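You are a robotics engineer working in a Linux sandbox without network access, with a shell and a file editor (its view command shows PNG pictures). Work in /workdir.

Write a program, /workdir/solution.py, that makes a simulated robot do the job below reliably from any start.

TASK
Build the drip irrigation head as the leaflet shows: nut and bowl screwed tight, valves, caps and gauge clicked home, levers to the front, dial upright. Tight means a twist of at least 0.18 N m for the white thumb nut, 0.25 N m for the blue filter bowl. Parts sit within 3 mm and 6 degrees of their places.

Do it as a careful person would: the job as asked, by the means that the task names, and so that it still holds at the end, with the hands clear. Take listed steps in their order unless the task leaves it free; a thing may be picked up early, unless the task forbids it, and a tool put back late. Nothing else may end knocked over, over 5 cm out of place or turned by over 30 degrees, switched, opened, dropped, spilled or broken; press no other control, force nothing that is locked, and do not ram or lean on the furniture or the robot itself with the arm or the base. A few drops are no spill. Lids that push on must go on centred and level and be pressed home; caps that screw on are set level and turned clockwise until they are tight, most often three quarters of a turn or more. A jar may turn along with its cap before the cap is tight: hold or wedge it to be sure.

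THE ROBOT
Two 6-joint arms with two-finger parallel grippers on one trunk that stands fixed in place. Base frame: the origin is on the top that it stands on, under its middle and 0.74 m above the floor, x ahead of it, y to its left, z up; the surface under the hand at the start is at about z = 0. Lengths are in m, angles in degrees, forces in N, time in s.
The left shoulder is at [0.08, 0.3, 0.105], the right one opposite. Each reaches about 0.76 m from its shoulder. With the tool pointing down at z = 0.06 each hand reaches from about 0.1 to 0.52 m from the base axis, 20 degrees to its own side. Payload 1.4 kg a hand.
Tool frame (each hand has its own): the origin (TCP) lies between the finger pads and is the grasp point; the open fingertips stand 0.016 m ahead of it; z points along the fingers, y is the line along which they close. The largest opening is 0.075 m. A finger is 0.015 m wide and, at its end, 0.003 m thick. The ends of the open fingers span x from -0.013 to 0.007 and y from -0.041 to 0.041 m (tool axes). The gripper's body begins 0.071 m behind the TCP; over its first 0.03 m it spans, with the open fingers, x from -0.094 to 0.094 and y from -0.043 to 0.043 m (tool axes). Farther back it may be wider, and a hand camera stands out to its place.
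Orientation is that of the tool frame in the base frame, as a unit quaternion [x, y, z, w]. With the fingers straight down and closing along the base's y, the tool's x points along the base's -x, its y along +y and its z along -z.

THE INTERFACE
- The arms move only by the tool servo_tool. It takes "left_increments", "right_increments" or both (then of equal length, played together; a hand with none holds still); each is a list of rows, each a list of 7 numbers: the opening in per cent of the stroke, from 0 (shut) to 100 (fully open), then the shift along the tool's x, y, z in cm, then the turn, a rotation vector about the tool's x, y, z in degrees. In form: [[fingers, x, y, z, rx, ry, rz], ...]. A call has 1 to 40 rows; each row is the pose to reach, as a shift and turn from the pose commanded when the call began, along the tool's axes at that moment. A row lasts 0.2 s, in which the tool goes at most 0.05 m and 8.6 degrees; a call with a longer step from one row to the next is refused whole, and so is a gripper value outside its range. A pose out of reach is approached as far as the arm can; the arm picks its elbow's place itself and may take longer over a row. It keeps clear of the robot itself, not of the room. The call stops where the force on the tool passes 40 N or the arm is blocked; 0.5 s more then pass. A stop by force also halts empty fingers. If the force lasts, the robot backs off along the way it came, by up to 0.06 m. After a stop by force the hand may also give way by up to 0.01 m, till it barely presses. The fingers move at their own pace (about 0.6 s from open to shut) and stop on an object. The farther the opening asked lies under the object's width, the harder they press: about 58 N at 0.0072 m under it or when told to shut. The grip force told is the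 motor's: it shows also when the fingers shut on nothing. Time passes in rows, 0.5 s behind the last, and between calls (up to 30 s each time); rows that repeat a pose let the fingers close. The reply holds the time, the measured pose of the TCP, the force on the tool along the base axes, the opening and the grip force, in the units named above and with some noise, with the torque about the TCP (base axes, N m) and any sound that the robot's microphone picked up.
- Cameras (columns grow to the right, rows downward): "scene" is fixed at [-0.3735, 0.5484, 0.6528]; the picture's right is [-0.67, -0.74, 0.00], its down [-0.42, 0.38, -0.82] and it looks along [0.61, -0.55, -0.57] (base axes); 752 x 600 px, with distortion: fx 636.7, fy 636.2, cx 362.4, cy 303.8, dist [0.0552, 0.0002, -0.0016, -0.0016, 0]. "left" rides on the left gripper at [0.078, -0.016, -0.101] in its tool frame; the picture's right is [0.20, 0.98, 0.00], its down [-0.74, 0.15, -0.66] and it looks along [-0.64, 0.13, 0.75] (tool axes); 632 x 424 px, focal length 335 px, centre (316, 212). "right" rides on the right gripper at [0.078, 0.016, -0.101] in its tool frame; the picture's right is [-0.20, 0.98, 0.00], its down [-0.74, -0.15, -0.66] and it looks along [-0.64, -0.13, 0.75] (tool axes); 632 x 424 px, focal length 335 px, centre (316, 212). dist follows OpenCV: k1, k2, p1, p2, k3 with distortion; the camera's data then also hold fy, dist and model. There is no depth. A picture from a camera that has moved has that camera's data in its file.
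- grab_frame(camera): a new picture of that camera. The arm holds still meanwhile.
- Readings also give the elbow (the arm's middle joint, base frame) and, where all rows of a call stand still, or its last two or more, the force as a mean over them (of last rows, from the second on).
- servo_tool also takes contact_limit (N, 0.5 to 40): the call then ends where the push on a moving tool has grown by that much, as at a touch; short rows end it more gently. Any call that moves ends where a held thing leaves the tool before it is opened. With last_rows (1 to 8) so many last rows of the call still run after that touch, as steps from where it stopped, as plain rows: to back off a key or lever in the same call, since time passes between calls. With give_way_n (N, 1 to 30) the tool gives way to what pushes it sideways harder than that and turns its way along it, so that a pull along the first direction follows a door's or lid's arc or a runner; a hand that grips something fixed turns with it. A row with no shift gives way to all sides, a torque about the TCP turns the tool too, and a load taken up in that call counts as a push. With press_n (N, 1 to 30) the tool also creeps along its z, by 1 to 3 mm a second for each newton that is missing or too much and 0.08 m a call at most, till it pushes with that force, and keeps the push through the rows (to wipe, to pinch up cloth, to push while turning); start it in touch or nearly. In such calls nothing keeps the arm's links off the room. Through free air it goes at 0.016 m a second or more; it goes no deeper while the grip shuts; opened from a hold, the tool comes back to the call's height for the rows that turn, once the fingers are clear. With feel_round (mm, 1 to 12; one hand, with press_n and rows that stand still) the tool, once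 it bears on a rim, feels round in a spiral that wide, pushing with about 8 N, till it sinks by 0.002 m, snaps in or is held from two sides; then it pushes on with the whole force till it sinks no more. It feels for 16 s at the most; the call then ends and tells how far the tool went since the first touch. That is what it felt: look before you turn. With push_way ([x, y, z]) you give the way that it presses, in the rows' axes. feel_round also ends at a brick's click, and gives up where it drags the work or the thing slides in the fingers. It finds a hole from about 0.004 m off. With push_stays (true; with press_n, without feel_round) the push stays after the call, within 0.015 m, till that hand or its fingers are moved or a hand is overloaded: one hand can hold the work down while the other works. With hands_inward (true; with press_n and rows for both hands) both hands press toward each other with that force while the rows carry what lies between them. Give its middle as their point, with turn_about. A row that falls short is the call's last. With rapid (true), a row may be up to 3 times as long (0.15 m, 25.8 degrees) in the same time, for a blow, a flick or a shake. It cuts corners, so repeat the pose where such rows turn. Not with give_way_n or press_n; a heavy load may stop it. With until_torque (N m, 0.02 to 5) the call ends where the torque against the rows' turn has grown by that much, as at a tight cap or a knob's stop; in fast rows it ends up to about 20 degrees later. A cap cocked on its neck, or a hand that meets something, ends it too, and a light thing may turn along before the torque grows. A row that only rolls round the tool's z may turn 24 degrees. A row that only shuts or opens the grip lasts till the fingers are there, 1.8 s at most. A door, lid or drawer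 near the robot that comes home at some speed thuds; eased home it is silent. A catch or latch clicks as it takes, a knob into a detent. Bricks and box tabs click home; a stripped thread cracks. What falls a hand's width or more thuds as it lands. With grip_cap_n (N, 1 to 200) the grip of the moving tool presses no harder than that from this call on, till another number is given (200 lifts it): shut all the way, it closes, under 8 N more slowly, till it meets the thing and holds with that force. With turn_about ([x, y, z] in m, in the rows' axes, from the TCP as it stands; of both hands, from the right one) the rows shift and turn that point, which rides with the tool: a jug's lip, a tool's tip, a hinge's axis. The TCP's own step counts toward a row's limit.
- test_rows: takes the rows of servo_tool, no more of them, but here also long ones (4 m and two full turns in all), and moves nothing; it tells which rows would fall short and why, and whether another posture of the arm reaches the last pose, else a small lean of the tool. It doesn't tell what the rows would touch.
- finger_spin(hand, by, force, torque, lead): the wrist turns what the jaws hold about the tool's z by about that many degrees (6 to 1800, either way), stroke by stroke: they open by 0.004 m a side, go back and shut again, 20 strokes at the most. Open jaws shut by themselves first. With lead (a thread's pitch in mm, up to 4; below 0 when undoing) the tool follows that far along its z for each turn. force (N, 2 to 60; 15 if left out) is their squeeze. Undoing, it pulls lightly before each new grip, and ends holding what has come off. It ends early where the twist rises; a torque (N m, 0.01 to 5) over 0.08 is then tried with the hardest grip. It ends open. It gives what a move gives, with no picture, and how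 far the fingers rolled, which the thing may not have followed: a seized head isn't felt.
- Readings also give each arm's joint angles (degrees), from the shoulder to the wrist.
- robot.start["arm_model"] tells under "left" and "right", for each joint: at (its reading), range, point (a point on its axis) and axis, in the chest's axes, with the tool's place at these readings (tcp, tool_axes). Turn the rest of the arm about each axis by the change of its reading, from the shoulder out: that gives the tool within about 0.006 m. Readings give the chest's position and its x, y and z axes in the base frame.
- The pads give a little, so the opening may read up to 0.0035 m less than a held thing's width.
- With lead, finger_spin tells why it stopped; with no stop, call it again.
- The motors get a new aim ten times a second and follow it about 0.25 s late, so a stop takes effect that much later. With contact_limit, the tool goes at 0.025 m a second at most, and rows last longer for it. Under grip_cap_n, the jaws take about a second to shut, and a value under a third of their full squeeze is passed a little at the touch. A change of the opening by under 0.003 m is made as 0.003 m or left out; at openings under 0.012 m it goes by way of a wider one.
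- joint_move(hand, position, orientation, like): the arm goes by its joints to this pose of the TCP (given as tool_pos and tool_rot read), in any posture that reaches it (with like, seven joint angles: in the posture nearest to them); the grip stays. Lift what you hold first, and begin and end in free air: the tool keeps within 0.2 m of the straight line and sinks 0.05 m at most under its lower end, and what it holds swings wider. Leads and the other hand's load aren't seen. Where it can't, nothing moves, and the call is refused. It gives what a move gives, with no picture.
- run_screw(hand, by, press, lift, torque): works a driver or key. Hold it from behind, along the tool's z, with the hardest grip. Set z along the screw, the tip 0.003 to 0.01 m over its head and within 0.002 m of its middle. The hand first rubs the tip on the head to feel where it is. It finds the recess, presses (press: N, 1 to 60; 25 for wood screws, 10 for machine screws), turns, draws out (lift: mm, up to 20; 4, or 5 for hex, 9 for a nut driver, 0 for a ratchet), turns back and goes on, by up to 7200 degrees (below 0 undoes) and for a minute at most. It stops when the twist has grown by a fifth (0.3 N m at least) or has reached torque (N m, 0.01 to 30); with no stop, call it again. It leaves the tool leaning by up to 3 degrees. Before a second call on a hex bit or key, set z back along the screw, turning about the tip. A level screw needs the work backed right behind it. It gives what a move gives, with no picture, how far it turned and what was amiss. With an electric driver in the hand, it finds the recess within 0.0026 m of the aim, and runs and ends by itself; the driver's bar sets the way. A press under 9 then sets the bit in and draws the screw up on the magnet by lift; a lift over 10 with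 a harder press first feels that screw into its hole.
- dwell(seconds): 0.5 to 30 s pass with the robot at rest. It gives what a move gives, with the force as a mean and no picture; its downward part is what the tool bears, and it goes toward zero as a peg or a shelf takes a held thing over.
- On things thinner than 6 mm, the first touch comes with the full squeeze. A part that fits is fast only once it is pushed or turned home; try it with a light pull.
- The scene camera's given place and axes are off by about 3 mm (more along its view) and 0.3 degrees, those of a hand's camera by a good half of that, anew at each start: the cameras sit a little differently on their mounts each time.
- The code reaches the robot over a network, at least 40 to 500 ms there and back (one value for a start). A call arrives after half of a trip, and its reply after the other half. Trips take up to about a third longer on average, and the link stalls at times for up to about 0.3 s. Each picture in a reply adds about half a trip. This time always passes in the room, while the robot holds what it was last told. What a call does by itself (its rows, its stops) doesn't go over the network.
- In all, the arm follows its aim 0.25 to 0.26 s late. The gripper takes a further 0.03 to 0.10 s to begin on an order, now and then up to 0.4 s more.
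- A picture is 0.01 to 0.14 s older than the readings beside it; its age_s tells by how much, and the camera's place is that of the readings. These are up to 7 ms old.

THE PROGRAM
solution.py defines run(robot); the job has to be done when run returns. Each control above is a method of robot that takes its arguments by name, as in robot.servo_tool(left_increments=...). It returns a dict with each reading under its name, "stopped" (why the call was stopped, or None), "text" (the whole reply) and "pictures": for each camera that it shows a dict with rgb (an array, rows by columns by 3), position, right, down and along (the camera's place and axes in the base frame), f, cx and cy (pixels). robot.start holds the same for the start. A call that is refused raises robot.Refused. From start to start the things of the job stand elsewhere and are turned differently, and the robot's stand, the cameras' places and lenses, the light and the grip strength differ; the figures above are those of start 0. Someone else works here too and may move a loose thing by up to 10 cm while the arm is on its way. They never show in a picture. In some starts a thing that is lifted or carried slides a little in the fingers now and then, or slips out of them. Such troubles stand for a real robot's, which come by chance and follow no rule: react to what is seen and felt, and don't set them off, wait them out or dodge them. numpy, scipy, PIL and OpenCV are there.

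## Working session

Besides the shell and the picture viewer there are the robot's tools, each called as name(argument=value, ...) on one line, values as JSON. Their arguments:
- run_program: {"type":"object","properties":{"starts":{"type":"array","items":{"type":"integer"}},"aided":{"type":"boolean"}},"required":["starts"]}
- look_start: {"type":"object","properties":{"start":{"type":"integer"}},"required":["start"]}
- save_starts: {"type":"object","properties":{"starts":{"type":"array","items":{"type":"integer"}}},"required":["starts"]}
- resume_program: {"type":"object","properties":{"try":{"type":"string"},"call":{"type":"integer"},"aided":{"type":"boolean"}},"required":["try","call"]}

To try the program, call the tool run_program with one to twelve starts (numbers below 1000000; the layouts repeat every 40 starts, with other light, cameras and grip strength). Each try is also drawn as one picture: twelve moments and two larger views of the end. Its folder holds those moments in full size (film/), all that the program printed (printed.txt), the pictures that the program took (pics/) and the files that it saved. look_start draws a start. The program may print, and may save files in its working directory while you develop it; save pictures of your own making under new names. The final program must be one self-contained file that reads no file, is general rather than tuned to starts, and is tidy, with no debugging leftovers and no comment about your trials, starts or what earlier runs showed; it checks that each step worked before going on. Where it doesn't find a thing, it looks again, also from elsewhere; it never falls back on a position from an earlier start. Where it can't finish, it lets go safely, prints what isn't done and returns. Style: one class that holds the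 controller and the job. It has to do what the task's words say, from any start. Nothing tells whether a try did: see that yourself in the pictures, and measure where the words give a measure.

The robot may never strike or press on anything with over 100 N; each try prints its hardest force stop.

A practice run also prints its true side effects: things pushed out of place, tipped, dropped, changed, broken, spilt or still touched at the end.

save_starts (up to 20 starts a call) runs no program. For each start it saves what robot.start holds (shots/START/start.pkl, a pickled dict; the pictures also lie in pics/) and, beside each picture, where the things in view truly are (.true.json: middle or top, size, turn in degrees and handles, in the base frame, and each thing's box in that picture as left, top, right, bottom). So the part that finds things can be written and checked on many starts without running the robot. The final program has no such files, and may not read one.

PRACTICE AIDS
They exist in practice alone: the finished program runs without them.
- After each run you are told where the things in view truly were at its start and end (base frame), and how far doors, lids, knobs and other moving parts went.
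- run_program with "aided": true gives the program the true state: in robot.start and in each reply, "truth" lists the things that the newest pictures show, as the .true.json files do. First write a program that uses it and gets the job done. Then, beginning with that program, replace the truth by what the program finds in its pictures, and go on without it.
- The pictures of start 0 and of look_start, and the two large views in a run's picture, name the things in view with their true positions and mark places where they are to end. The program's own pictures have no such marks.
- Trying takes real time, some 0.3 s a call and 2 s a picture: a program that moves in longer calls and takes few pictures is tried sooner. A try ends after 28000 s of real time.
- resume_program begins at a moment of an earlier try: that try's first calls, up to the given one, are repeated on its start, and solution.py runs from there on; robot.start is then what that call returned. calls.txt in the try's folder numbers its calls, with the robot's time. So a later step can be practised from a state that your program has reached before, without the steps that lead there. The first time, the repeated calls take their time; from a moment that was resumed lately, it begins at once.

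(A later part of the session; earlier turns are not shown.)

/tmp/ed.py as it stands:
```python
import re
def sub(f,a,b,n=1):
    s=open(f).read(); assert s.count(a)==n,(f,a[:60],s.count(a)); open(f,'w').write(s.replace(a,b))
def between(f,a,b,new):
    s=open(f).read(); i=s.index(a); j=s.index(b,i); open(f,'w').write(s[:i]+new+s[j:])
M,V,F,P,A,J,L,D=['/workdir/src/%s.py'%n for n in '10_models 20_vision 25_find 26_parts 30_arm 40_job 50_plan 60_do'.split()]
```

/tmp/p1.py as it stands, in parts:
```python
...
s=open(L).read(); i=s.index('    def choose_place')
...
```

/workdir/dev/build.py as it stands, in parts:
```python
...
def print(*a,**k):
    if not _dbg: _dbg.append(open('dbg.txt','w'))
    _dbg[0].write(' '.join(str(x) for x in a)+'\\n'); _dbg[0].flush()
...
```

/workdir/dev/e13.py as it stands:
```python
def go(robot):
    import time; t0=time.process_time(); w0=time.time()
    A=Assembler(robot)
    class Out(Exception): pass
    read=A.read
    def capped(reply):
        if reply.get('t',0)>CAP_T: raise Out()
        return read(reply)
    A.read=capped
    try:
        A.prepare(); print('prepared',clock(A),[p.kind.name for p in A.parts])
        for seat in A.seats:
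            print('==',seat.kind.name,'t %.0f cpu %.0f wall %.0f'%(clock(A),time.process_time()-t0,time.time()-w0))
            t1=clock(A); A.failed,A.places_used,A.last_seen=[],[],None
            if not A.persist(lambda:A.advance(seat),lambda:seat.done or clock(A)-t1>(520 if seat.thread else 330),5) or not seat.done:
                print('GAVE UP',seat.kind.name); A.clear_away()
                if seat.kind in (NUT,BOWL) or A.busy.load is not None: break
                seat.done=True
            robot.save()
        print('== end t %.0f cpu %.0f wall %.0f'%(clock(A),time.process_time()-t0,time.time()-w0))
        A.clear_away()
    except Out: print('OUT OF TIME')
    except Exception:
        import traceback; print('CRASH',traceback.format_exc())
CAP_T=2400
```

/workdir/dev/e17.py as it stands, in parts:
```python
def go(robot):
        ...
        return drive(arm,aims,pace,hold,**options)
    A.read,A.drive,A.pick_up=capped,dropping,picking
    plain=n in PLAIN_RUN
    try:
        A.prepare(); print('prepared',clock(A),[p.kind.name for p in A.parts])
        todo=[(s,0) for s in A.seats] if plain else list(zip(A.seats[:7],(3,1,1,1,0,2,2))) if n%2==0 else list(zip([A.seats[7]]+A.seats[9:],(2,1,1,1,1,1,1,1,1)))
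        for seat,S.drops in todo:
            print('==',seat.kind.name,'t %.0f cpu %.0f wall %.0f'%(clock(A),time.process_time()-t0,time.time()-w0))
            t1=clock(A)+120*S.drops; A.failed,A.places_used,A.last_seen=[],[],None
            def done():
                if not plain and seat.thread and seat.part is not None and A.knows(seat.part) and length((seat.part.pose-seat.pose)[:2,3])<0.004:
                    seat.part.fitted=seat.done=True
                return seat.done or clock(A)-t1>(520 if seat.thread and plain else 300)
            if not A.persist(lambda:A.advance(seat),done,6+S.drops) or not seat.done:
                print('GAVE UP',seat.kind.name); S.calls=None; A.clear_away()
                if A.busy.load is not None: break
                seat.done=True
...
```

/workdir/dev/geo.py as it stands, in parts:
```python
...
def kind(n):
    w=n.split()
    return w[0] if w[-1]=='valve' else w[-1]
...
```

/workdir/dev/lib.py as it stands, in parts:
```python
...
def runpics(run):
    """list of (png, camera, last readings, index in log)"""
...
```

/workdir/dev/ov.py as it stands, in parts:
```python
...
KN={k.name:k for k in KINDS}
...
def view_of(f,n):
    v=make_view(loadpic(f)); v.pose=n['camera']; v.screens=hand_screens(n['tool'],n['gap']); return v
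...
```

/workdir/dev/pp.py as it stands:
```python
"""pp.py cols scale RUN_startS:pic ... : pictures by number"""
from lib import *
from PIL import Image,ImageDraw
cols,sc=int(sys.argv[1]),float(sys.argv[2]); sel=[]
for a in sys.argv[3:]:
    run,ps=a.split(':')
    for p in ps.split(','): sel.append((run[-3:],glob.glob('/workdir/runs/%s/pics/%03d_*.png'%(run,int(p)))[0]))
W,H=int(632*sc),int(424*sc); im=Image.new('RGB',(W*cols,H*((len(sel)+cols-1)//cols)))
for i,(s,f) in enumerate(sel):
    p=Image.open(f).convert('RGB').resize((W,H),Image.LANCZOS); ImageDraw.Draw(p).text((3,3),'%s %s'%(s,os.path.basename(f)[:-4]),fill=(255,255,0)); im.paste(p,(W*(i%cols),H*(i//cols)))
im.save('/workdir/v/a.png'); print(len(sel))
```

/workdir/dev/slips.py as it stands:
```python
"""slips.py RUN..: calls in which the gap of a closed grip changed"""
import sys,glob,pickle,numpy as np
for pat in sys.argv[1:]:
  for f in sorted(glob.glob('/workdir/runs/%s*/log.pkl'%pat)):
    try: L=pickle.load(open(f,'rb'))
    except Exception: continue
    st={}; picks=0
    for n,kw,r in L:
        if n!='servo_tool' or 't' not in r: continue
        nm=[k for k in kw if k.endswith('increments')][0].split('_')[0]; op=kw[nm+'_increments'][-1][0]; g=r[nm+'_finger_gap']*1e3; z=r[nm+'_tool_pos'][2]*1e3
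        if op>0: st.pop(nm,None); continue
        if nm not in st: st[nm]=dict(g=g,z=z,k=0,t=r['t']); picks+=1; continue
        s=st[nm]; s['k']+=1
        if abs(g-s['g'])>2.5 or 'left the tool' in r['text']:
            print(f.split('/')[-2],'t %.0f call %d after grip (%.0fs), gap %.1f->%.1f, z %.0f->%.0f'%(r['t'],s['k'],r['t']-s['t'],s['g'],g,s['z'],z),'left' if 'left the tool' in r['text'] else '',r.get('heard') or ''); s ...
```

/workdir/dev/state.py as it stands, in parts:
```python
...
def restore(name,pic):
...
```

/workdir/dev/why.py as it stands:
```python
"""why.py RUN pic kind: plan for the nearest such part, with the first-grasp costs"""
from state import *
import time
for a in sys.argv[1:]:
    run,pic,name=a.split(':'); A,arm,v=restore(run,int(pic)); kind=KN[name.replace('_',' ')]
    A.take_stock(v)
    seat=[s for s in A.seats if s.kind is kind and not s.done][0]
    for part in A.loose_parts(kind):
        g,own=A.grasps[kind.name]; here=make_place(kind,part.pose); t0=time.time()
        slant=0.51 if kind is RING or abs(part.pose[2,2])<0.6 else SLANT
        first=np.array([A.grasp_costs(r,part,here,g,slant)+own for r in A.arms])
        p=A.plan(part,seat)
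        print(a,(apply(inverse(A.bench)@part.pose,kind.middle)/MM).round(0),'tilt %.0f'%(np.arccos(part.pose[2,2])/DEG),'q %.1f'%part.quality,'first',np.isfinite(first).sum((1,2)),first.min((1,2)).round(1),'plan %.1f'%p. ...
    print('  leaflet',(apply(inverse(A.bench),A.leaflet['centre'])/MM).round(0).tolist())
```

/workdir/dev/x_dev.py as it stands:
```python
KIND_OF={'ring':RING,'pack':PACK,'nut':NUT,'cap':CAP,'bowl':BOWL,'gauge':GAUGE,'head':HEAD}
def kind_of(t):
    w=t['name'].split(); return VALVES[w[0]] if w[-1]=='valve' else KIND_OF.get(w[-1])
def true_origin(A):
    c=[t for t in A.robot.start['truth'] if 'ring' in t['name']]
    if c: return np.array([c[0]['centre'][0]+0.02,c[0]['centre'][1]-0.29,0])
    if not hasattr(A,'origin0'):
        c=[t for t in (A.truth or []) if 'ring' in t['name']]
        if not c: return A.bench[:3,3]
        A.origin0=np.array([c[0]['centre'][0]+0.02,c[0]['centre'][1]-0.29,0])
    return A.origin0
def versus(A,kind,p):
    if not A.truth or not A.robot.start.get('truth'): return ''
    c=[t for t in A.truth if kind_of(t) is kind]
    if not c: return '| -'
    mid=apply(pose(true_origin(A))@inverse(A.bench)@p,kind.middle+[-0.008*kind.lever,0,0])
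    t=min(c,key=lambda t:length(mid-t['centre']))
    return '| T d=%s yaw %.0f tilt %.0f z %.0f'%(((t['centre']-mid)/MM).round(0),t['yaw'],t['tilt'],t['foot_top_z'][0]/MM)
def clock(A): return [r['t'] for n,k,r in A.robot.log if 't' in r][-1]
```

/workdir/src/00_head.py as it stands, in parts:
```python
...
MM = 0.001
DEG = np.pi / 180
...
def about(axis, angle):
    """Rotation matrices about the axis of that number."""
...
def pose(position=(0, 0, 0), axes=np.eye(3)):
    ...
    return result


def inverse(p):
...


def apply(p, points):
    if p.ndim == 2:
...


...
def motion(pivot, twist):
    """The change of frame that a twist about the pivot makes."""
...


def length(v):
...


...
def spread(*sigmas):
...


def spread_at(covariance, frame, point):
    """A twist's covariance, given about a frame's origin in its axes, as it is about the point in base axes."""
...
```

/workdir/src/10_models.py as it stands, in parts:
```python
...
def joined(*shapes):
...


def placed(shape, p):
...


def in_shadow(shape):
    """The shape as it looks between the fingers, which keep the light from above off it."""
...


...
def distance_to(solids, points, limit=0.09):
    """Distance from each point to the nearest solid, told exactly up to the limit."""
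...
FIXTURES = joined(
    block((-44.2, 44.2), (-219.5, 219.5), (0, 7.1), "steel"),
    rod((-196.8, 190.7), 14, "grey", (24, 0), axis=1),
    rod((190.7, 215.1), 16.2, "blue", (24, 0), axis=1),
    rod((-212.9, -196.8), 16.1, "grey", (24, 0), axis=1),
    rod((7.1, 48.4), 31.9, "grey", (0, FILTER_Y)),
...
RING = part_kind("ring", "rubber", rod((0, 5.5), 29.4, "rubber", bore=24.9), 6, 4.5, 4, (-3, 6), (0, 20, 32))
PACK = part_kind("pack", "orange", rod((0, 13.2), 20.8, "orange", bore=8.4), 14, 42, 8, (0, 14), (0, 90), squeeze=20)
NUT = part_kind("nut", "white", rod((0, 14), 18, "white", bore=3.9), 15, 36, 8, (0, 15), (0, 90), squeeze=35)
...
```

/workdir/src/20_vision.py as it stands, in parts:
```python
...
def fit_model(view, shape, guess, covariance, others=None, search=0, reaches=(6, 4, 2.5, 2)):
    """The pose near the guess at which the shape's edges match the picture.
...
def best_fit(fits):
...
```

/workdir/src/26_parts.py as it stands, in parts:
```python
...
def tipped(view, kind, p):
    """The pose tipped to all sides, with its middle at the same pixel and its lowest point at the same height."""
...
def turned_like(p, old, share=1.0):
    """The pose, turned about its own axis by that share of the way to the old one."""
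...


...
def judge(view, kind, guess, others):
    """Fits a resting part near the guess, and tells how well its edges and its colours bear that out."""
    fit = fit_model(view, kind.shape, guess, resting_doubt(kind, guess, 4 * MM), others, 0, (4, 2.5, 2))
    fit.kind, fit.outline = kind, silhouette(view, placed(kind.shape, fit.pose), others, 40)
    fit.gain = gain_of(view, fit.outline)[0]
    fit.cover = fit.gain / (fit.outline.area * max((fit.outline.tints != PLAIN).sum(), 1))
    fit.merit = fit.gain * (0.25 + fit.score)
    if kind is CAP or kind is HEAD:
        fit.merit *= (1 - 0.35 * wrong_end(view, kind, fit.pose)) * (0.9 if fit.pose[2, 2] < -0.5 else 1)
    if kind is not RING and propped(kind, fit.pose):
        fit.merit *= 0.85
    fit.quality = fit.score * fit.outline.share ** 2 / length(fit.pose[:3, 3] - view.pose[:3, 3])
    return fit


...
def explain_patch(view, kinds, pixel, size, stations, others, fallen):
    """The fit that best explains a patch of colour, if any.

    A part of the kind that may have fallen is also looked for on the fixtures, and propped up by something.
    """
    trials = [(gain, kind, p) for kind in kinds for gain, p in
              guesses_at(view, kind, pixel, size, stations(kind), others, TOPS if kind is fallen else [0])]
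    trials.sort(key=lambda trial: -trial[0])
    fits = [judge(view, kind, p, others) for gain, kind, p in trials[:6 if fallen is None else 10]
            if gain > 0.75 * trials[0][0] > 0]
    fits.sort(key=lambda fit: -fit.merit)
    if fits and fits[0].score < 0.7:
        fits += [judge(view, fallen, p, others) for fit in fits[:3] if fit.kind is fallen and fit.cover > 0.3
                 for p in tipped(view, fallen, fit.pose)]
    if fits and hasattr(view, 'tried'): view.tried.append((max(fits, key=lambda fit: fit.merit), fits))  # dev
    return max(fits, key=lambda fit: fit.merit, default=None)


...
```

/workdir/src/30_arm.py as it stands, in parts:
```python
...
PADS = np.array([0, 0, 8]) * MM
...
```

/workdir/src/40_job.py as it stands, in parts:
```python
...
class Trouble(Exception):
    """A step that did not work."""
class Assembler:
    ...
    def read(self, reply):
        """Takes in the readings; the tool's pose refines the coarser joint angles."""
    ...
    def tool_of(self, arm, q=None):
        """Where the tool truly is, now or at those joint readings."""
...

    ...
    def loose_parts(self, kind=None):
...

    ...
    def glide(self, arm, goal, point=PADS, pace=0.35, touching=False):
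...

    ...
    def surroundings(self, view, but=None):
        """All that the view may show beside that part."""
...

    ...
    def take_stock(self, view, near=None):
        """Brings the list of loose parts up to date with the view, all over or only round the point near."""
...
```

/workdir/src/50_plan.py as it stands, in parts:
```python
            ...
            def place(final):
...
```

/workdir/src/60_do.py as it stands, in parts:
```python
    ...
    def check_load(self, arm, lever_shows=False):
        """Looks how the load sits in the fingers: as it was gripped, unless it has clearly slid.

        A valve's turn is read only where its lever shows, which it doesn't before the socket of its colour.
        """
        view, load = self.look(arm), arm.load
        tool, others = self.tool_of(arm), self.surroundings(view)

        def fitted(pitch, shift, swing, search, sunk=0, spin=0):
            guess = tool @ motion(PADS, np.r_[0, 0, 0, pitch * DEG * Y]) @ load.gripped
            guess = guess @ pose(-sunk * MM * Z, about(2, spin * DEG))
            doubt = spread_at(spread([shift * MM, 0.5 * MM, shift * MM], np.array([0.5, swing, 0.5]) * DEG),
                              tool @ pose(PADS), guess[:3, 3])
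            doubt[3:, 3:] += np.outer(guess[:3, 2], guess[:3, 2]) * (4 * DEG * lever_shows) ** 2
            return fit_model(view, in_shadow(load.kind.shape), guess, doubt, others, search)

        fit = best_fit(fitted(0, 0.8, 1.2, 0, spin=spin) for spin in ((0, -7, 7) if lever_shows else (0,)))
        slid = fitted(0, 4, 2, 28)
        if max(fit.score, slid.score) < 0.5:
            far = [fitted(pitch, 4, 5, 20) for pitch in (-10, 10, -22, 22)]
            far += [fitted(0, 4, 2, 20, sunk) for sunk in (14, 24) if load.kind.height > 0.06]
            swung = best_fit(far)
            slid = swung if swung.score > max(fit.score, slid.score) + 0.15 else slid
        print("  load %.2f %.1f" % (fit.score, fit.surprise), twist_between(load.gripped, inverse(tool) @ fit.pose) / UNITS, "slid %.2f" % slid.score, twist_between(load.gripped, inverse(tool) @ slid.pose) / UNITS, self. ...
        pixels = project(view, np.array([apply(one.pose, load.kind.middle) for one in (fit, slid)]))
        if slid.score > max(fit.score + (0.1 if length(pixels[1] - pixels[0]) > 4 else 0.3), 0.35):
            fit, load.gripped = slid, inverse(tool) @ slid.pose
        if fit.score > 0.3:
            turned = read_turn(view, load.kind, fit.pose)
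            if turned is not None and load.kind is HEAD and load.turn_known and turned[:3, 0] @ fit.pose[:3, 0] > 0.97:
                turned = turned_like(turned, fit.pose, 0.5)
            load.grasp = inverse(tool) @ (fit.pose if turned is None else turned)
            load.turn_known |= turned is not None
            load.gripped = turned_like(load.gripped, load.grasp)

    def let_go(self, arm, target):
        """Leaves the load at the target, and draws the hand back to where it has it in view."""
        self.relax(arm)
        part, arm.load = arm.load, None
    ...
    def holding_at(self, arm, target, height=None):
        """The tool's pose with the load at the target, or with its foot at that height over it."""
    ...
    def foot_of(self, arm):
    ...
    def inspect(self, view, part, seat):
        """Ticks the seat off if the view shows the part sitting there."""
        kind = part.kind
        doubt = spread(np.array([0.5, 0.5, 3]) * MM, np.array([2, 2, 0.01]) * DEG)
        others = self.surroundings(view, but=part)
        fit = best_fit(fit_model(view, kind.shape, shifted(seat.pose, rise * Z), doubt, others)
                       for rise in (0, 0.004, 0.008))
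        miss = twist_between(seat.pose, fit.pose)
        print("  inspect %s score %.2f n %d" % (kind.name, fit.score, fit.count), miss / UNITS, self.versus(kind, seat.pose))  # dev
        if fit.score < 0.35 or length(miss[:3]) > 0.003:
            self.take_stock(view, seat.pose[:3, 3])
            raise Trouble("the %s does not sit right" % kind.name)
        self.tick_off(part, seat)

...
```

View /workdir/v/a.png

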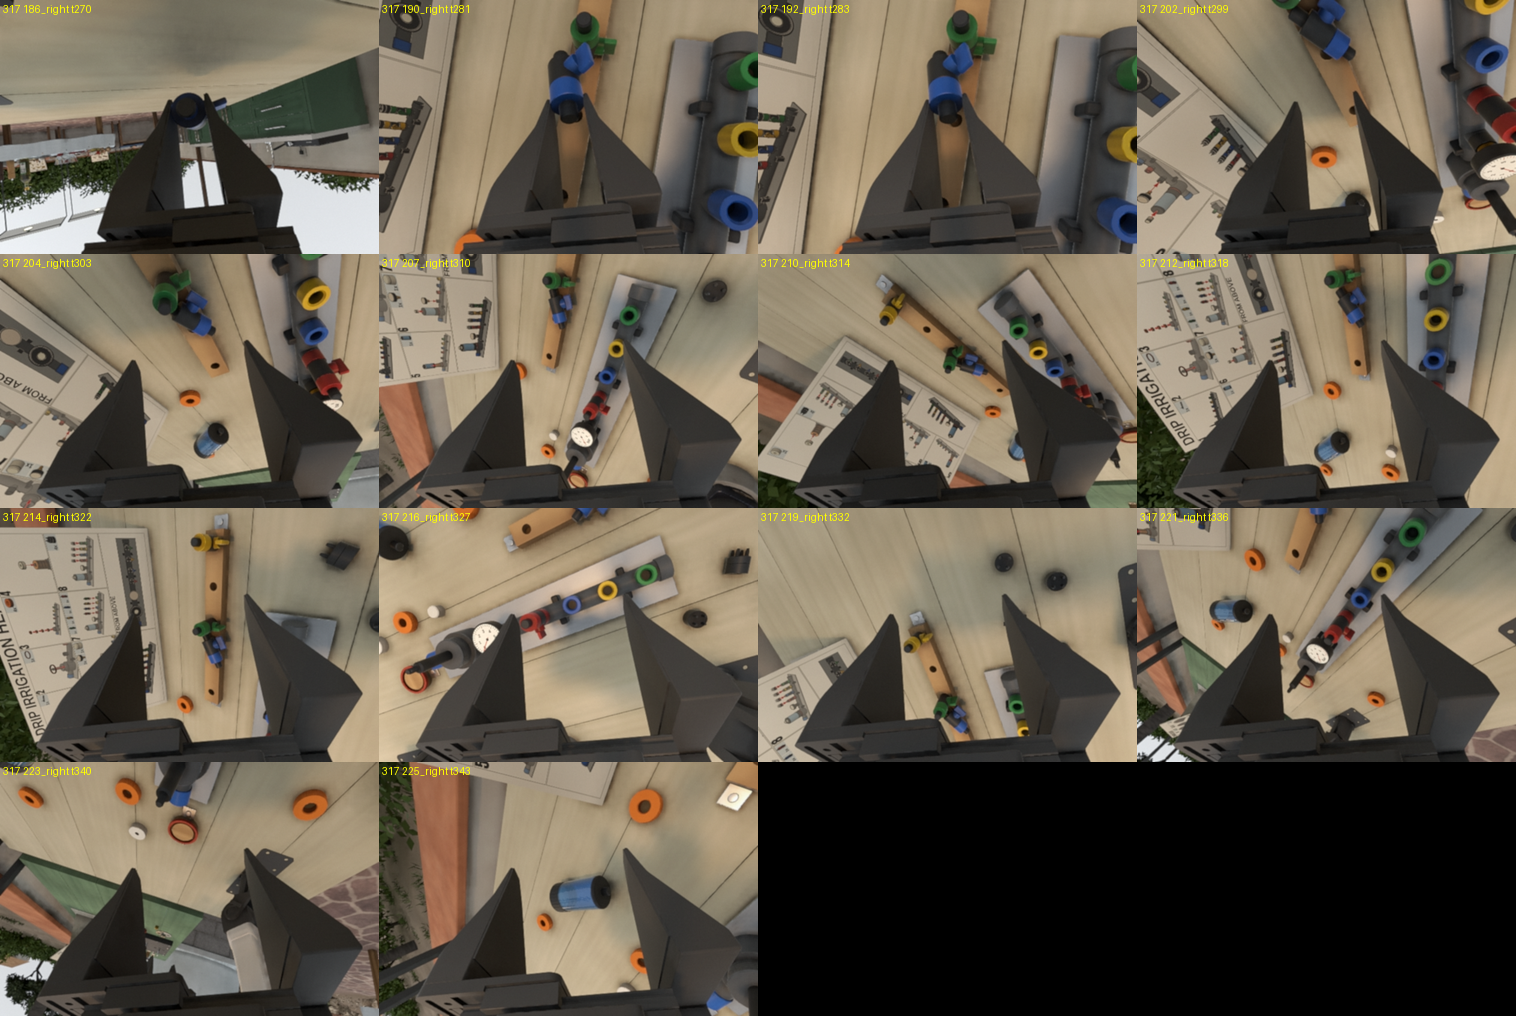

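```bash
cd /workdir && cat > /tmp/e5.py <<'E'
exec(open('/tmp/ed.py').read())
sub(D,'''            swung = best_fit(far)
''','''            far += [fitted(pitch, 4, 8, 20, 14, spin) for pitch in range(-60, 61, 20) for spin in (0, -40, 40)
                    if loosened]
            swung = best_fit(far)
''')
sub(D,'''        tool, others = self.tool_of(arm), self.surroundings(view)

        def fitted''','''        tool, others = self.tool_of(arm), self.surroundings(view)
        loosened = arm.gap < load.gap - 0.004 and load.kind is not RING

        def fitted''')
sub(D,'''            load.gripped = turned_like(load.gripped, load.grasp)
''','''            load.gripped = turned_like(load.gripped, load.grasp)
        if loosened:
            load.gap, load.troubles = arm.gap, load.troubles + 1
            raise Trouble("the %s has slid and hangs by its end" % load.kind.name)
''')
E
python3 /tmp/e5.py; cd dev; cat > /tmp/t1.py <<'E'
import sys; sys.path.insert(0,'/workdir/dev')
from state import *
exec(open('/workdir/dev/x_dev.py').read())
for pic in (190,192):
    A,arm,v=restore('037_start317',pic); A.look=lambda arm:v; arm.load.gap=0.021
    A.versus=lambda k,p:versus(A,k,p); print(arm.gap)
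    try: A.check_load(arm)
    except Trouble as t: print(t)
E
OMP_NUM_THREADS=1 python3 /tmp/t1.py; python3 slips.py 03 2>/dev/null | grep -v "^03[67]" | head -40
```

```text
0.0221
  load 0.11 0.9 [-0.6024  0.1117 -0.3178  0.0378 -0.0498  0.0348] slid 0.13 [-0.127   0.0423  0.1439  0.0119  0.7777  0.0087] | T d=[ 10. -21.   9.] yaw -15 tilt 58 z 42
0.0221
  load 0.11 0.7 [-0.4646  0.0781 -0.2462  0.0242 -0.0008  0.022 ] slid 0.20 [-1.2914  0.5359  4.7553  0.1793  2.3508  0.1114] | T d=[ 10. -23.   8.] yaw -17 tilt 57 z 32
030_start107 t 630 call 9 after grip (24s), gap 34.8->0.0, z 146->145 left 
030_start84 t 1100 call 1 after grip (2s), gap 21.8->10.0, z 66->92  
030_start84 t 1114 call 8 after grip (16s), gap 10.0->0.0, z 66->126 left 
030_start95 t 1174 call 1 after grip (2s), gap 22.0->10.3, z 69->101  
030_start95 t 1180 call 3 after grip (8s), gap 10.3->0.0, z 69->191 left 
032_start159 t 1092 call 1 after grip (2s), gap 22.1->10.2, z 64->88  
033_start188 t 1074 call 1 after grip (2s), gap 22.1->11.1, z 64->93  
034_start241 t 661 call 2 after grip (4s), gap 56.1->0.0, z 46->198 left thud
```

```bash
cd /workdir/dev && cat loadset.py; ls -la /tmp/loadset.pkl; cat > /tmp/t2.py <<'E'
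import sys; sys.path.insert(0,'/workdir/dev')
from ov import *
exec(open('/workdir/dev/x_dev.py').read().split("def true_origin")[0])
def fitted(c,pitch,shift,swing,search,sunk=0,spin=0):
    view,tool,others,kind,gripped=c
    guess = tool @ motion(PADS, np.r_[0, 0, 0, pitch * DEG * Y]) @ gripped @ pose(-sunk * MM * Z, about(2, spin * DEG))
    doubt = spread_at(spread([shift * MM, 0.5 * MM, shift * MM], np.array([0.5, swing, 0.5]) * DEG), tool @ pose(PADS), guess[:3, 3])
    return fit_model(view, in_shadow(kind.shape), guess, doubt, others, search)
for run in sorted(glob.glob('/workdir/runs/%s*'%sys.argv[1])):
    if not os.path.exists(run+'/log.pkl'): continue
    pics,L=runpics(run); ring=[t for n,k,r in L for t in (r.get('truth') or []) if 'ring' in t['name']][0]
    o=np.array([ring['centre'][0]+0.02,ring['centre'][1]-0.29,0])
    for f,c,r,i in pics:
        js=[k for k in range(i+1,min(i+3,len(L))) if L[k][0]=='note:look']
        if not js or not L[js[0]][1]['load']: continue
        n=L[js[0]][1]; kind=KN[n['load'][0]]
        if kind is RING: continue
        v=view_of(f,n); others=joined(placed(FIXTURES,n['bench']),*[placed(KN[k].shape,P) for k,P,_ in n['parts']],n['robot'],n['leaflet'])
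        c=(v,n['tool'],others,kind,n['load'][1]); a=fitted(c,0,0.8,1.2,0)
        if a.score>0.3: continue
        b=fitted(c,0,4,2,28)
        if b.score>0.35: continue
        w=[(fitted(c,p,4,8,24),p) for p in (-72,-54,-36,36,54,72)]; w,p=max(w,key=lambda x:x[0].score)
        tr=[x for x in L[i][2].get('truth') or [] if kind_of(x) is kind]
        def e(P):
            mid=apply(inverse(n['bench'])@P,kind.middle+[-0.008*kind.lever,0,0]); return min([length(x['centre']-o-mid)/MM for x in tr],default=-1)
        print(run[-12:],os.path.basename(f)[:3],kind.name,'%.2f %.2f wide %.2f n %d (%d) err %.0f -> %.0f'%(a.score,b.score,w.score,w.count,p,e(a.pose),e(w.pose)),flush=True)
E
(OMP_NUM_THREADS=1 python3 /tmp/t2.py 037 > /tmp/f1.txt 2>&1 & OMP_NUM_THREADS=1 python3 /tmp/t2.py 03[34] > /tmp/f2.txt 2>&1 ; wait); cat /tmp/f[12].txt | head -70
```

```text
"""collects the looks at held parts, with the truth"""
from ov import *
out=[]
for run in sorted(sum((glob.glob('/workdir/runs/%s_start*'%a) for a in sys.argv[1:]),[])):
    if not os.path.exists(run+'/log.pkl'): continue
    name=os.path.basename(run); L0=runlog(run)
    c=[t for r in L0 for t in (r[2].get('truth') or []) if 'ring' in t['name']][0]['centre']; org=np.array([c[0]+0.02,c[1]-0.29,0])
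    prev=None
    for pic,(f,n,r,after) in sorted(looks(name).items()):
        if n['load'] and r.get('truth'):
            k=KN[n['load'][0]]; P=n['tool']@n['load'][1]; mid=apply(P,k.middle+[-0.008*k.lever,0,0])
            w=k.name.split()[-1]; T=[t for t in r['truth'] if t['name'].split()[-1]==w]
            if T:
                cs=[apply(n['bench'],np.array(t['centre'])-org) for t in T]; j=np.argmin([length(x-mid) for x in cs])
                if length(cs[j]-mid)<0.04:
                    first=prev is None or not prev['load']
                    if first: pick=prev['tool']
                    out.append(dict(name=name,pic=pic,f=f,n={a:b for a,b in n.items() if a!='sighting'},centre=cs[j],tilt=T[j]['tilt'],first=first,pick=pick))
        prev=n
pickle.dump(out,open('/tmp/loadset.pkl','wb')); print(len(out))
-rw-r--r-- 1 agent agent 4927375 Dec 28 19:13 /tmp/loadset.pkl
037_start280 890 bowl 0.02 0.04 wide 0.31 n 225 (-36) err 19 -> 6
037_start283 484 green valve 0.25 0.27 wide 0.20 n 82 (-72) err 8 -> 30
037_start284 382 pack 0.14 0.17 wide 0.68 n 104 (72) err 2 -> 0
037_start284 405 pack 0.13 0.18 wide 0.64 n 106 (-72) err 2 -> 2
037_start284 419 pack 0.14 0.21 wide 0.67 n 106 (-72) err 2 -> 1
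037_start284 432 pack 0.10 0.21 wide 0.66 n 106 (-72) err 2 -> 2
037_start284 446 pack 0.14 0.21 wide 0.68 n 106 (-72) err 1 -> 1
037_start284 459 pack 0.16 0.19 wide 0.68 n 106 (-72) err 2 -> 2
037_start284 470 pack 0.17 0.23 wide 0.73 n 106 (-54) err 2 -> 1
037_start284 489 pack 0.12 0.20 wide 0.72 n 94 (-54) err 3 -> 2
037_start305 949 head 0.05 0.05 wide 0.45 n 60 (36) err 31 -> 25
037_start305 961 head 0.00 0.17 wide 0.39 n 56 (36) err 31 -> 26
037_start305 974 head 0.01 0.14 wide 0.41 n 9 (-54) err 31 -> 26
037_start305 986 head 0.01 0.12 wide 0.32 n 42 (54) err 31 -> 32
037_start306 364 pack 0.01 0.01 wide 0.09 n 69 (-54) err 46 -> 45
037_start306 370 pack 0.01 0.01 wide 0.08 n 68 (-54) err 46 -> 45
037_start306 380 pack 0.01 0.02 wide 0.08 n 66 (-54) err 46 -> 44
037_start306 394 pack 0.01 0.01 wide 0.08 n 66 (-54) err 46 -> 43
037_start306 408 pack 0.01 0.01 wide 0.08 n 67 (-54) err 45 -> 43
037_start306 423 pack 0.01 0.01 wide 0.07 n 77 (72) err 45 -> 45
037_start306 437 pack 0.01 0.04 wide 0.07 n 67 (-36) err 45 -> 39
037_start317 190 blue valve 0.11 0.13 wide 0.39 n 157 (54) err 25 -> 3
037_start317 192 blue valve 0.11 0.20 wide 0.39 n 156 (54) err 26 -> 4
037_start317 395 yellow valve 0.05 0.05 wide 0.17 n 140 (36) err 22 -> 15
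```

```bash
cd /workdir && diff src_bak_037/60_do.py src/60_do.py | head -150
```

```text
5c5,8
<         """The part that is on its way to the seat already, or else the one that is easiest to get there."""
---
>         """The part that is on its way to the seat already, or else the one that is easiest to get there.
> 
>         One that has gone missing is looked for first, on the seat too if it was lost there.
>         """
9,10c12,18
<         if self.knows(seat.part) and seat.part.kind is seat.kind:
<             return seat.part
---
>         missing, seat.part = seat.part, None
>         if self.knows(missing) and missing.kind is seat.kind:
>             return missing
>         if missing is not None and self.last_seen is not None:
>             if length((self.last_seen - seat.pose[:3, 3])[:2]) < 0.06:
>                 self.take_stock(self.look_at(self.busy, apply(seat.loose.pose, seat.kind.middle)))
>             self.search(self.all_found, self.last_seen, 4)
13c21
<         return min(candidates(), key=lambda part: self.plan(part, seat).cost)
---
>         return min(candidates(), key=lambda part: (not self.on_seat(part, seat), self.plan(part, seat).cost))
104c112
<         self.glide(arm, self.lifted(arm, tool, 0.03 * Z))
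---
>         self.glide(arm, self.lifted(arm, tool, plan.rise * Z))
123a132
>         loosened = arm.gap < load.gap - 0.004 and load.kind is not RING
137a147,148
>             far += [fitted(pitch, 4, 8, 20, 14, spin) for pitch in range(-60, 61, 20) for spin in (0, -40, 40)
>                     if loosened]
150a162,164
>         if loosened:
>             load.gap, load.troubles = arm.gap, load.troubles + 1
>             raise Trouble("the %s has slid and hangs by its end" % load.kind.name)
181a196
>             self.places_used += [place] * all(place is not used for used in self.places_used)
232c247
<         if self.foot_of(arm)[2] > height + (0.004 if place.rims or place.final else 0.011):
---
>         if self.foot_of(arm)[2] > height + (0.004 if place.rims or place.final else 0.011 * (1 + arm.load.troubles)):
375,377c390,392
<     def inspect(self, arm, part, seat):
<         """Looks whether the part sits at its seat, and if so ticks the seat off."""
<         view, kind = self.look(arm), part.kind
---
>     def inspect(self, view, part, seat):
>         """Ticks the seat off if the view shows the part sitting there."""
>         kind = part.kind
394c409,410
<             if seat.thread and away < 0.004:
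---
>             set_on = away < 0.004 and self.on_seat(part, seat) and part.pose[2, 3] < seat.loose.pose[2, 3] + 0.005
>             if set_on and seat.thread:
396c412,414
<                 return self.inspect(self.busy, part, seat)
---
>                 return self.inspect(self.look(self.busy), part, seat)
>             if set_on and part.kind is PACK:
>                 return self.inspect(self.look_at(self.busy, seat.pose[:3, 3]), part, seat)
409c427
<             self.inspect(arm, part, seat)
---
>             self.inspect(self.look(arm), part, seat)
416,417c434,439
<         self.places_used.append(place)
<         self.set_down(arm, place, target)
---
>         try:
>             self.set_down(arm, place, target)
>         except Trouble:
>             if arm.load is not None and place.rims:
>                 self.glide(arm, self.holding_at(arm, target, target[2, 3] + place.rise), arm.load.grasp[:3, 3], touching=True)
>             raise
423a446
>         self.fallen = next((seat.kind for seat in self.seats if not seat.done), None)
452c475
<         self.failed, self.places_used, self.last_seen = [], [], None
---
>         self.failed, self.places_used, self.last_seen, self.fallen = [], [], None, None
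```

```bash
cd /workdir && cat > /tmp/e6.py <<'E'
exec(open('/tmp/ed.py').read())
between(D,"        if max(fit.score, slid.score) < 0.5:\n","        print(\"  load %.2f",'''        score = max(fit.score, slid.score)
        if score < 0.5:
            far = [fitted(pitch, 4, 5, 20) for pitch in (-10, 10, -22, 22)]
            far += [fitted(0, 4, 2, 20, sunk) for sunk in (14, 24) if load.kind.height > 0.06]
            far += [fitted(pitch, 4, 8, 24, spin=spin) for pitch in (-36, 36, -54, 54, -72, 72) if score < 0.3
                    for spin in ((0, -40, 40) if load.kind.lever else (0,))]
            swung = max(far, key=lambda fit: fit.score * (fit.count > 25))
            slid = swung if swung.score > score + 0.15 else slid
''')
sub(D,'''                self.glide(arm, self.holding_at(arm, target, target[2, 3] + place.rise), arm.load.grasp[:3, 3], touching=True)
''','''                clear = self.holding_at(arm, target, target[2, 3] + place.rise)
                self.glide(arm, clear, arm.load.grasp[:3, 3], touching=True)
''')
sub(D,'''        if self.foot_of(arm)[2] > height + (0.004 if place.rims or place.final else 0.011 * (1 + arm.load.troubles)):
''','''        allowed = 0.004 if place.rims or place.final else 0.011 * (1 + arm.load.troubles)
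        if self.foot_of(arm)[2] > height + allowed:
''')
sub(D,"seat.loose.pose[2, 3] + 0.005","seat.loose.pose[2, 3] + 0.003")
sub(D,'''        if fit.score < 0.35 or length(miss[:3]) > 0.003:
''','''        if fit.score < 0.35 or length(miss[:3]) > 0.003:
            part.pose = part.pose if fit.score < 0.35 else fit.pose
''')
sub('/workdir/dev/e17.py',"A.failed,A.places_used,A.last_seen=[],[],None","A.failed,A.places_used,A.last_seen,A.fallen=[],[],None,None")
E
python3 /tmp/e6.py; grep -n "last_seen" dev/e13.py; cd dev; OMP_NUM_THREADS=1 python3 /tmp/t1.py | cut -c1-220; cat > fp.py <<'E'
"""fp.py RUNPATTERN n: false finds in ordinary pictures, without and with the search for fallen parts"""
from state import *
import time
exec(open("x_dev.py").read().split("def true_origin")[0])
rng=np.random.default_rng(0); tot={0:[0,0,0],1:[0,0,0]}
for run in sorted(glob.glob('/workdir/runs/%s*'%sys.argv[1])):
    if not os.path.exists(run+'/log.pkl'): continue
    pics,L=runpics(run); name=os.path.basename(run)
    ring=[t for n,k,r in L for t in (r.get('truth') or []) if 'ring' in t['name']][0]; o=np.array([ring['centre'][0]+0.02,ring['centre'][1]-0.29,0])
    good=[(f,i) for f,c,r,i in pics[12:] if c!='scene' and any(L[k][0]=='note:look' and not L[k][1]['load'] for k in range(i+1,min(i+3,len(L))))]
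    for g in rng.choice(len(good),int(sys.argv[2]),replace=False):
        pic=int(os.path.basename(good[g][0]).split('_')[0]); A,arm,v=restore(name,pic); fitted=[p for p in A.parts if p.fitted]
        seat=next((s for s in A.seats if not s.done),None)
        if seat is None or len(A.truth or [])>=16 and 0: continue
        for mode in (0,1):
            A.parts=list(fitted); A.fallen=seat.kind if mode else None; A.places_used=[seat.final]*mode; t=time.time(); A.take_stock(v); tot[mode][2]+=time.time()-t
            tr=[x for x in A.truth or [] if kind_of(x) is seat.kind]
            for p in A.loose_parts(seat.kind):
                if p.quality<=0.9: continue
                mid=apply(inverse(A.bench)@p.pose,p.kind.middle+[-0.008*p.kind.lever,0,0]); x=min(tr,key=lambda x:length(x['centre']-o-mid),default=None)
                tilt=np.arccos(p.pose[2,2].clip(-1,1))/DEG
                e=99 if x is None else length(x['centre']-o-mid)/MM; te=99 if x is None else min(abs(tilt-x['tilt']),abs(180-tilt-x['tilt']) if p.kind in (PACK,NUT,RING) else 99)
                bad=e>6 or te>8; tot[mode][bad]+=1
                if bad: print(name,pic,'mode',mode,p.kind.name,(mid/MM).round(0),'err %.0f tilt %.0f terr %.0f q %.1f'%(e,tilt,te,p.quality),len(A.truth),flush=True)
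print(tot)
E
(OMP_NUM_THREADS=1 timeout 560 python3 fp.py 033 7 > /tmp/f1.txt 2>&1 & OMP_NUM_THREADS=1 timeout 560 python3 fp.py 034 7 > /tmp/f2.txt 2>&1 ; wait); cat /tmp/f[12].txt | cut -c1-160 | head -60
```

```text
14:            t1=clock(A); A.failed,A.places_used,A.last_seen=[],[],None
0.0221
  load 0.11 0.9 [-0.6024  0.1117 -0.3178  0.0378 -0.0498  0.0348] slid 0.40 [ 54.4754  -1.6279  20.492   10.8218  60.8022 -40.5899] | T d=[ 10. -21.   9.] yaw -15 tilt 58 z 42
0.0221
  load 0.11 0.7 [-0.4646  0.0781 -0.2462  0.0242 -0.0008  0.022 ] slid 0.40 [54.18   -1.3944 20.6356 -8.6472 59.4847 41.0399] | T d=[ 10. -23.   8.] yaw -17 tilt 57 z 32
Traceback (most recent call last):
  File "/workdir/dev/fp.py", line 23, in <module>
    bad=e>6 or te>8; tot[mode][bad]+=1
                     ~~~~~~~~~^^^^^
TypeError: list indices must be integers or slices, not numpy.bool
Traceback (most recent call last):
  File "/workdir/dev/fp.py", line 23, in <module>
    bad=e>6 or te>8; tot[mode][bad]+=1
                     ~~~~~~~~~^^^^^
TypeError: list indices must be integers or slices, not numpy.bool
```

```bash
cd /workdir/dev && sed -i 's/bad=e>6 or te>8;/bad=int(e>6 or te>8);/' fp.py && sed -i 's/A.failed,A.places_used,A.last_seen=\[\],\[\],None$/A.failed,A.places_used,A.last_seen,A.fallen=[],[],None,None/' e13.py && (OMP_NUM_THREADS=1 timeout 560 python3 fp.py 033 7 > /tmp/f1.txt 2>&1 & OMP_NUM_THREADS=1 timeout 560 python3 fp.py 034 7 > /tmp/f2.txt 2>&1 ; wait); cat /tmp/f[12].txt | cut -c1-160 | head -60; cat e13.py
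```

```text
033_start169 778 mode 1 head [ 136. -162.   30.] err 9 tilt 29 terr 29 q 2.7 16
033_start169 729 mode 0 head [ -10. -365.   17.] err 163 tilt 0 terr 90 q 3.8 16
033_start169 729 mode 1 head [ -10. -365.   17.] err 163 tilt 0 terr 90 q 3.8 16
{0: [57, 1, 92.14273405075073], 1: [73, 2, 125.98219180107117]}
034_start245 803 mode 0 head [  14. -364.   13.] err 262 tilt 92 terr 91 q 3.3 16
034_start245 803 mode 1 head [  13. -362.   15.] err 259 tilt 88 terr 87 q 4.1 16
034_start245 727 mode 0 head [  72. -379.   13.] err 289 tilt 89 terr 1 q 1.3 16
034_start245 727 mode 1 head [  72. -379.   13.] err 289 tilt 89 terr 1 q 1.3 16
034_start251 616 mode 0 head [  33. -269.   13.] err 151 tilt 91 terr 91 q 2.0 16
034_start251 616 mode 1 head [  29. -267.   15.] err 146 tilt 104 terr 99 q 2.4 16
034_start251 408 mode 1 bowl [ -6. 139. 117.] err 9 tilt 3 terr 3 q 1.2 16
034_start254 622 mode 0 head [  61. -372.   17.] err 198 tilt 0 terr 90 q 3.8 16
034_start254 622 mode 1 head [  61. -372.   17.] err 198 tilt 0 terr 90 q 3.8 16
034_start254 41 mode 0 ring [-20. 290.  16.] err 1 tilt 15 terr 15 q 2.1 16
034_start254 41 mode 1 ring [-20. 290.  17.] err 2 tilt 15 terr 15 q 2.2 16
034_start278 683 mode 1 head [ 131. -284.   38.] err 260 tilt 1 terr 0 q 3.7 16
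{0: [60, 5, 89.97462058067322], 1: [74, 7, 133.65403699874878]}
def go(robot):
    import time; t0=time.process_time(); w0=time.time()
    A=Assembler(robot)
    class Out(Exception): pass
    read=A.read
    def capped(reply):
        if reply.get('t',0)>CAP_T: raise Out()
        return read(reply)
    A.read=capped
    try:
        A.prepare(); print('prepared',clock(A),[p.kind.name for p in A.parts])
        for seat in A.seats:
            print('==',seat.kind.name,'t %.0f cpu %.0f wall %.0f'%(clock(A),time.process_time()-t0,time.time()-w0))
            t1=clock(A); A.failed,A.places_used,A.last_seen,A.fallen=[],[],None,None
            if not A.persist(lambda:A.advance(seat),lambda:seat.done or clock(A)-t1>(520 if seat.thread else 330),5) or not seat.done:
                print('GAVE UP',seat.kind.name); A.clear_away()
                if seat.kind in (NUT,BOWL) or A.busy.load is not None: break
                seat.done=True
            robot.save()
        print('== end t %.0f cpu %.0f wall %.0f'%(clock(A),time.process_time()-t0,time.time()-w0))
        A.clear_away()
    except Out: print('OUT OF TIME')
    except Exception:
        import traceback; print('CRASH',traceback.format_exc())
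CAP_T=2400
```

```bash
cd /workdir && cat > /tmp/e7.py <<'E'
exec(open('/tmp/ed.py').read())
sub(P,'''    if fits and fits[0].score < 0.7:
        fits += [judge(view, fallen, p, others) for fit in fits[:3] if fit.kind is fallen and fit.cover > 0.3
                 for p in tipped(view, fallen, fit.pose)]
''','''    for fit in fits[:3]:
        if fit.kind is fallen and fits[0].score < 0.7 and fit.cover > 0.3:
            room = distance_to(others, apply(fit.pose, fallen.middle[None]))[0]
            if room < max(fallen.height, fallen.width) / 2 + 0.01:
                fits += [judge(view, fallen, p, others) for p in tipped(view, fallen, fit.pose)]
''')
sub(P,'''        fit.merit *= 0.85
''','''        fit.merit *= 0.8
''')
E
python3 /tmp/e7.py; cd dev; N=4 OMP_NUM_THREADS=1 python3 fal.py 037_start305:gauge:155-260 037_start283:blue_valve:175-300 037_start305:yellow_valve:790-900 | cut -c1-160; cd ..; sed -i 's/^PLAIN_RUN=.*/PLAIN_RUN=()/' dev/e17.py; python3 dev/build.py dev/x_dev.py dev/x_starts.py dev/e17.py; cat dev/x_starts.py | cut -c1-200 | head -12
```

```text
037_start305:gauge:155-260
  87 3.5s -- d=[ 1. -2.  7.] tilt 90/145 s0.34 c0.25 q0.0
  89 1.5s OK d=[-0.  0.  1.] tilt 148/145 s0.65 c0.74 q1.7
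  93 0.5s 
  95 1.2s OK d=[-4.  1.  3.] tilt 148/145 s0.60 c0.63 q2.7
037_start283:blue_valve:175-300
  132 1.5s 
  135 1.2s -- d=[ 0. -0. -1.] tilt 18/18 s0.81 c0.21 q2.4
  137 1.7s -- d=[-2. -6. -1.] tilt 18/18 s0.68 c0.23 q1.9
  139 0.3s 
037_start305:yellow_valve:790-900
  419 3.3s OK d=[ 0. -0.  1.] tilt 16/16 s0.82 c0.59 q2.3
  421 2.6s -- d=[ 2. -1. -4.] tilt 16/16 s0.82 c0.29 q2.4
  423 2.1s -- d=[ 1. -1. -4.] tilt 16/16 s0.83 c0.31 q2.7
  425 2.1s -- d=[ 1.  0. -4.] tilt 17/16 s0.77 c0.32 q2.7
LAYOUTS={0: [(0.14, 0.098), (0.636, 0.175), (0.492, 0.23), (0.207, 0.432), (0.459, 0.331), (0.422, 0.072), (0.16, -0.259), (0.162, -0.18), (0.212, -0.243), (0.272, -0.29)], 1: [(0.385, 0.188), (0.502,
def start_no(robot):
    P=np.array([t['centre'][:2] for t in robot.start['truth']])
    return max(LAYOUTS,key=lambda n:sum(np.abs(P-p).max(1).min()<0.003 for p in LAYOUTS[n]))
```

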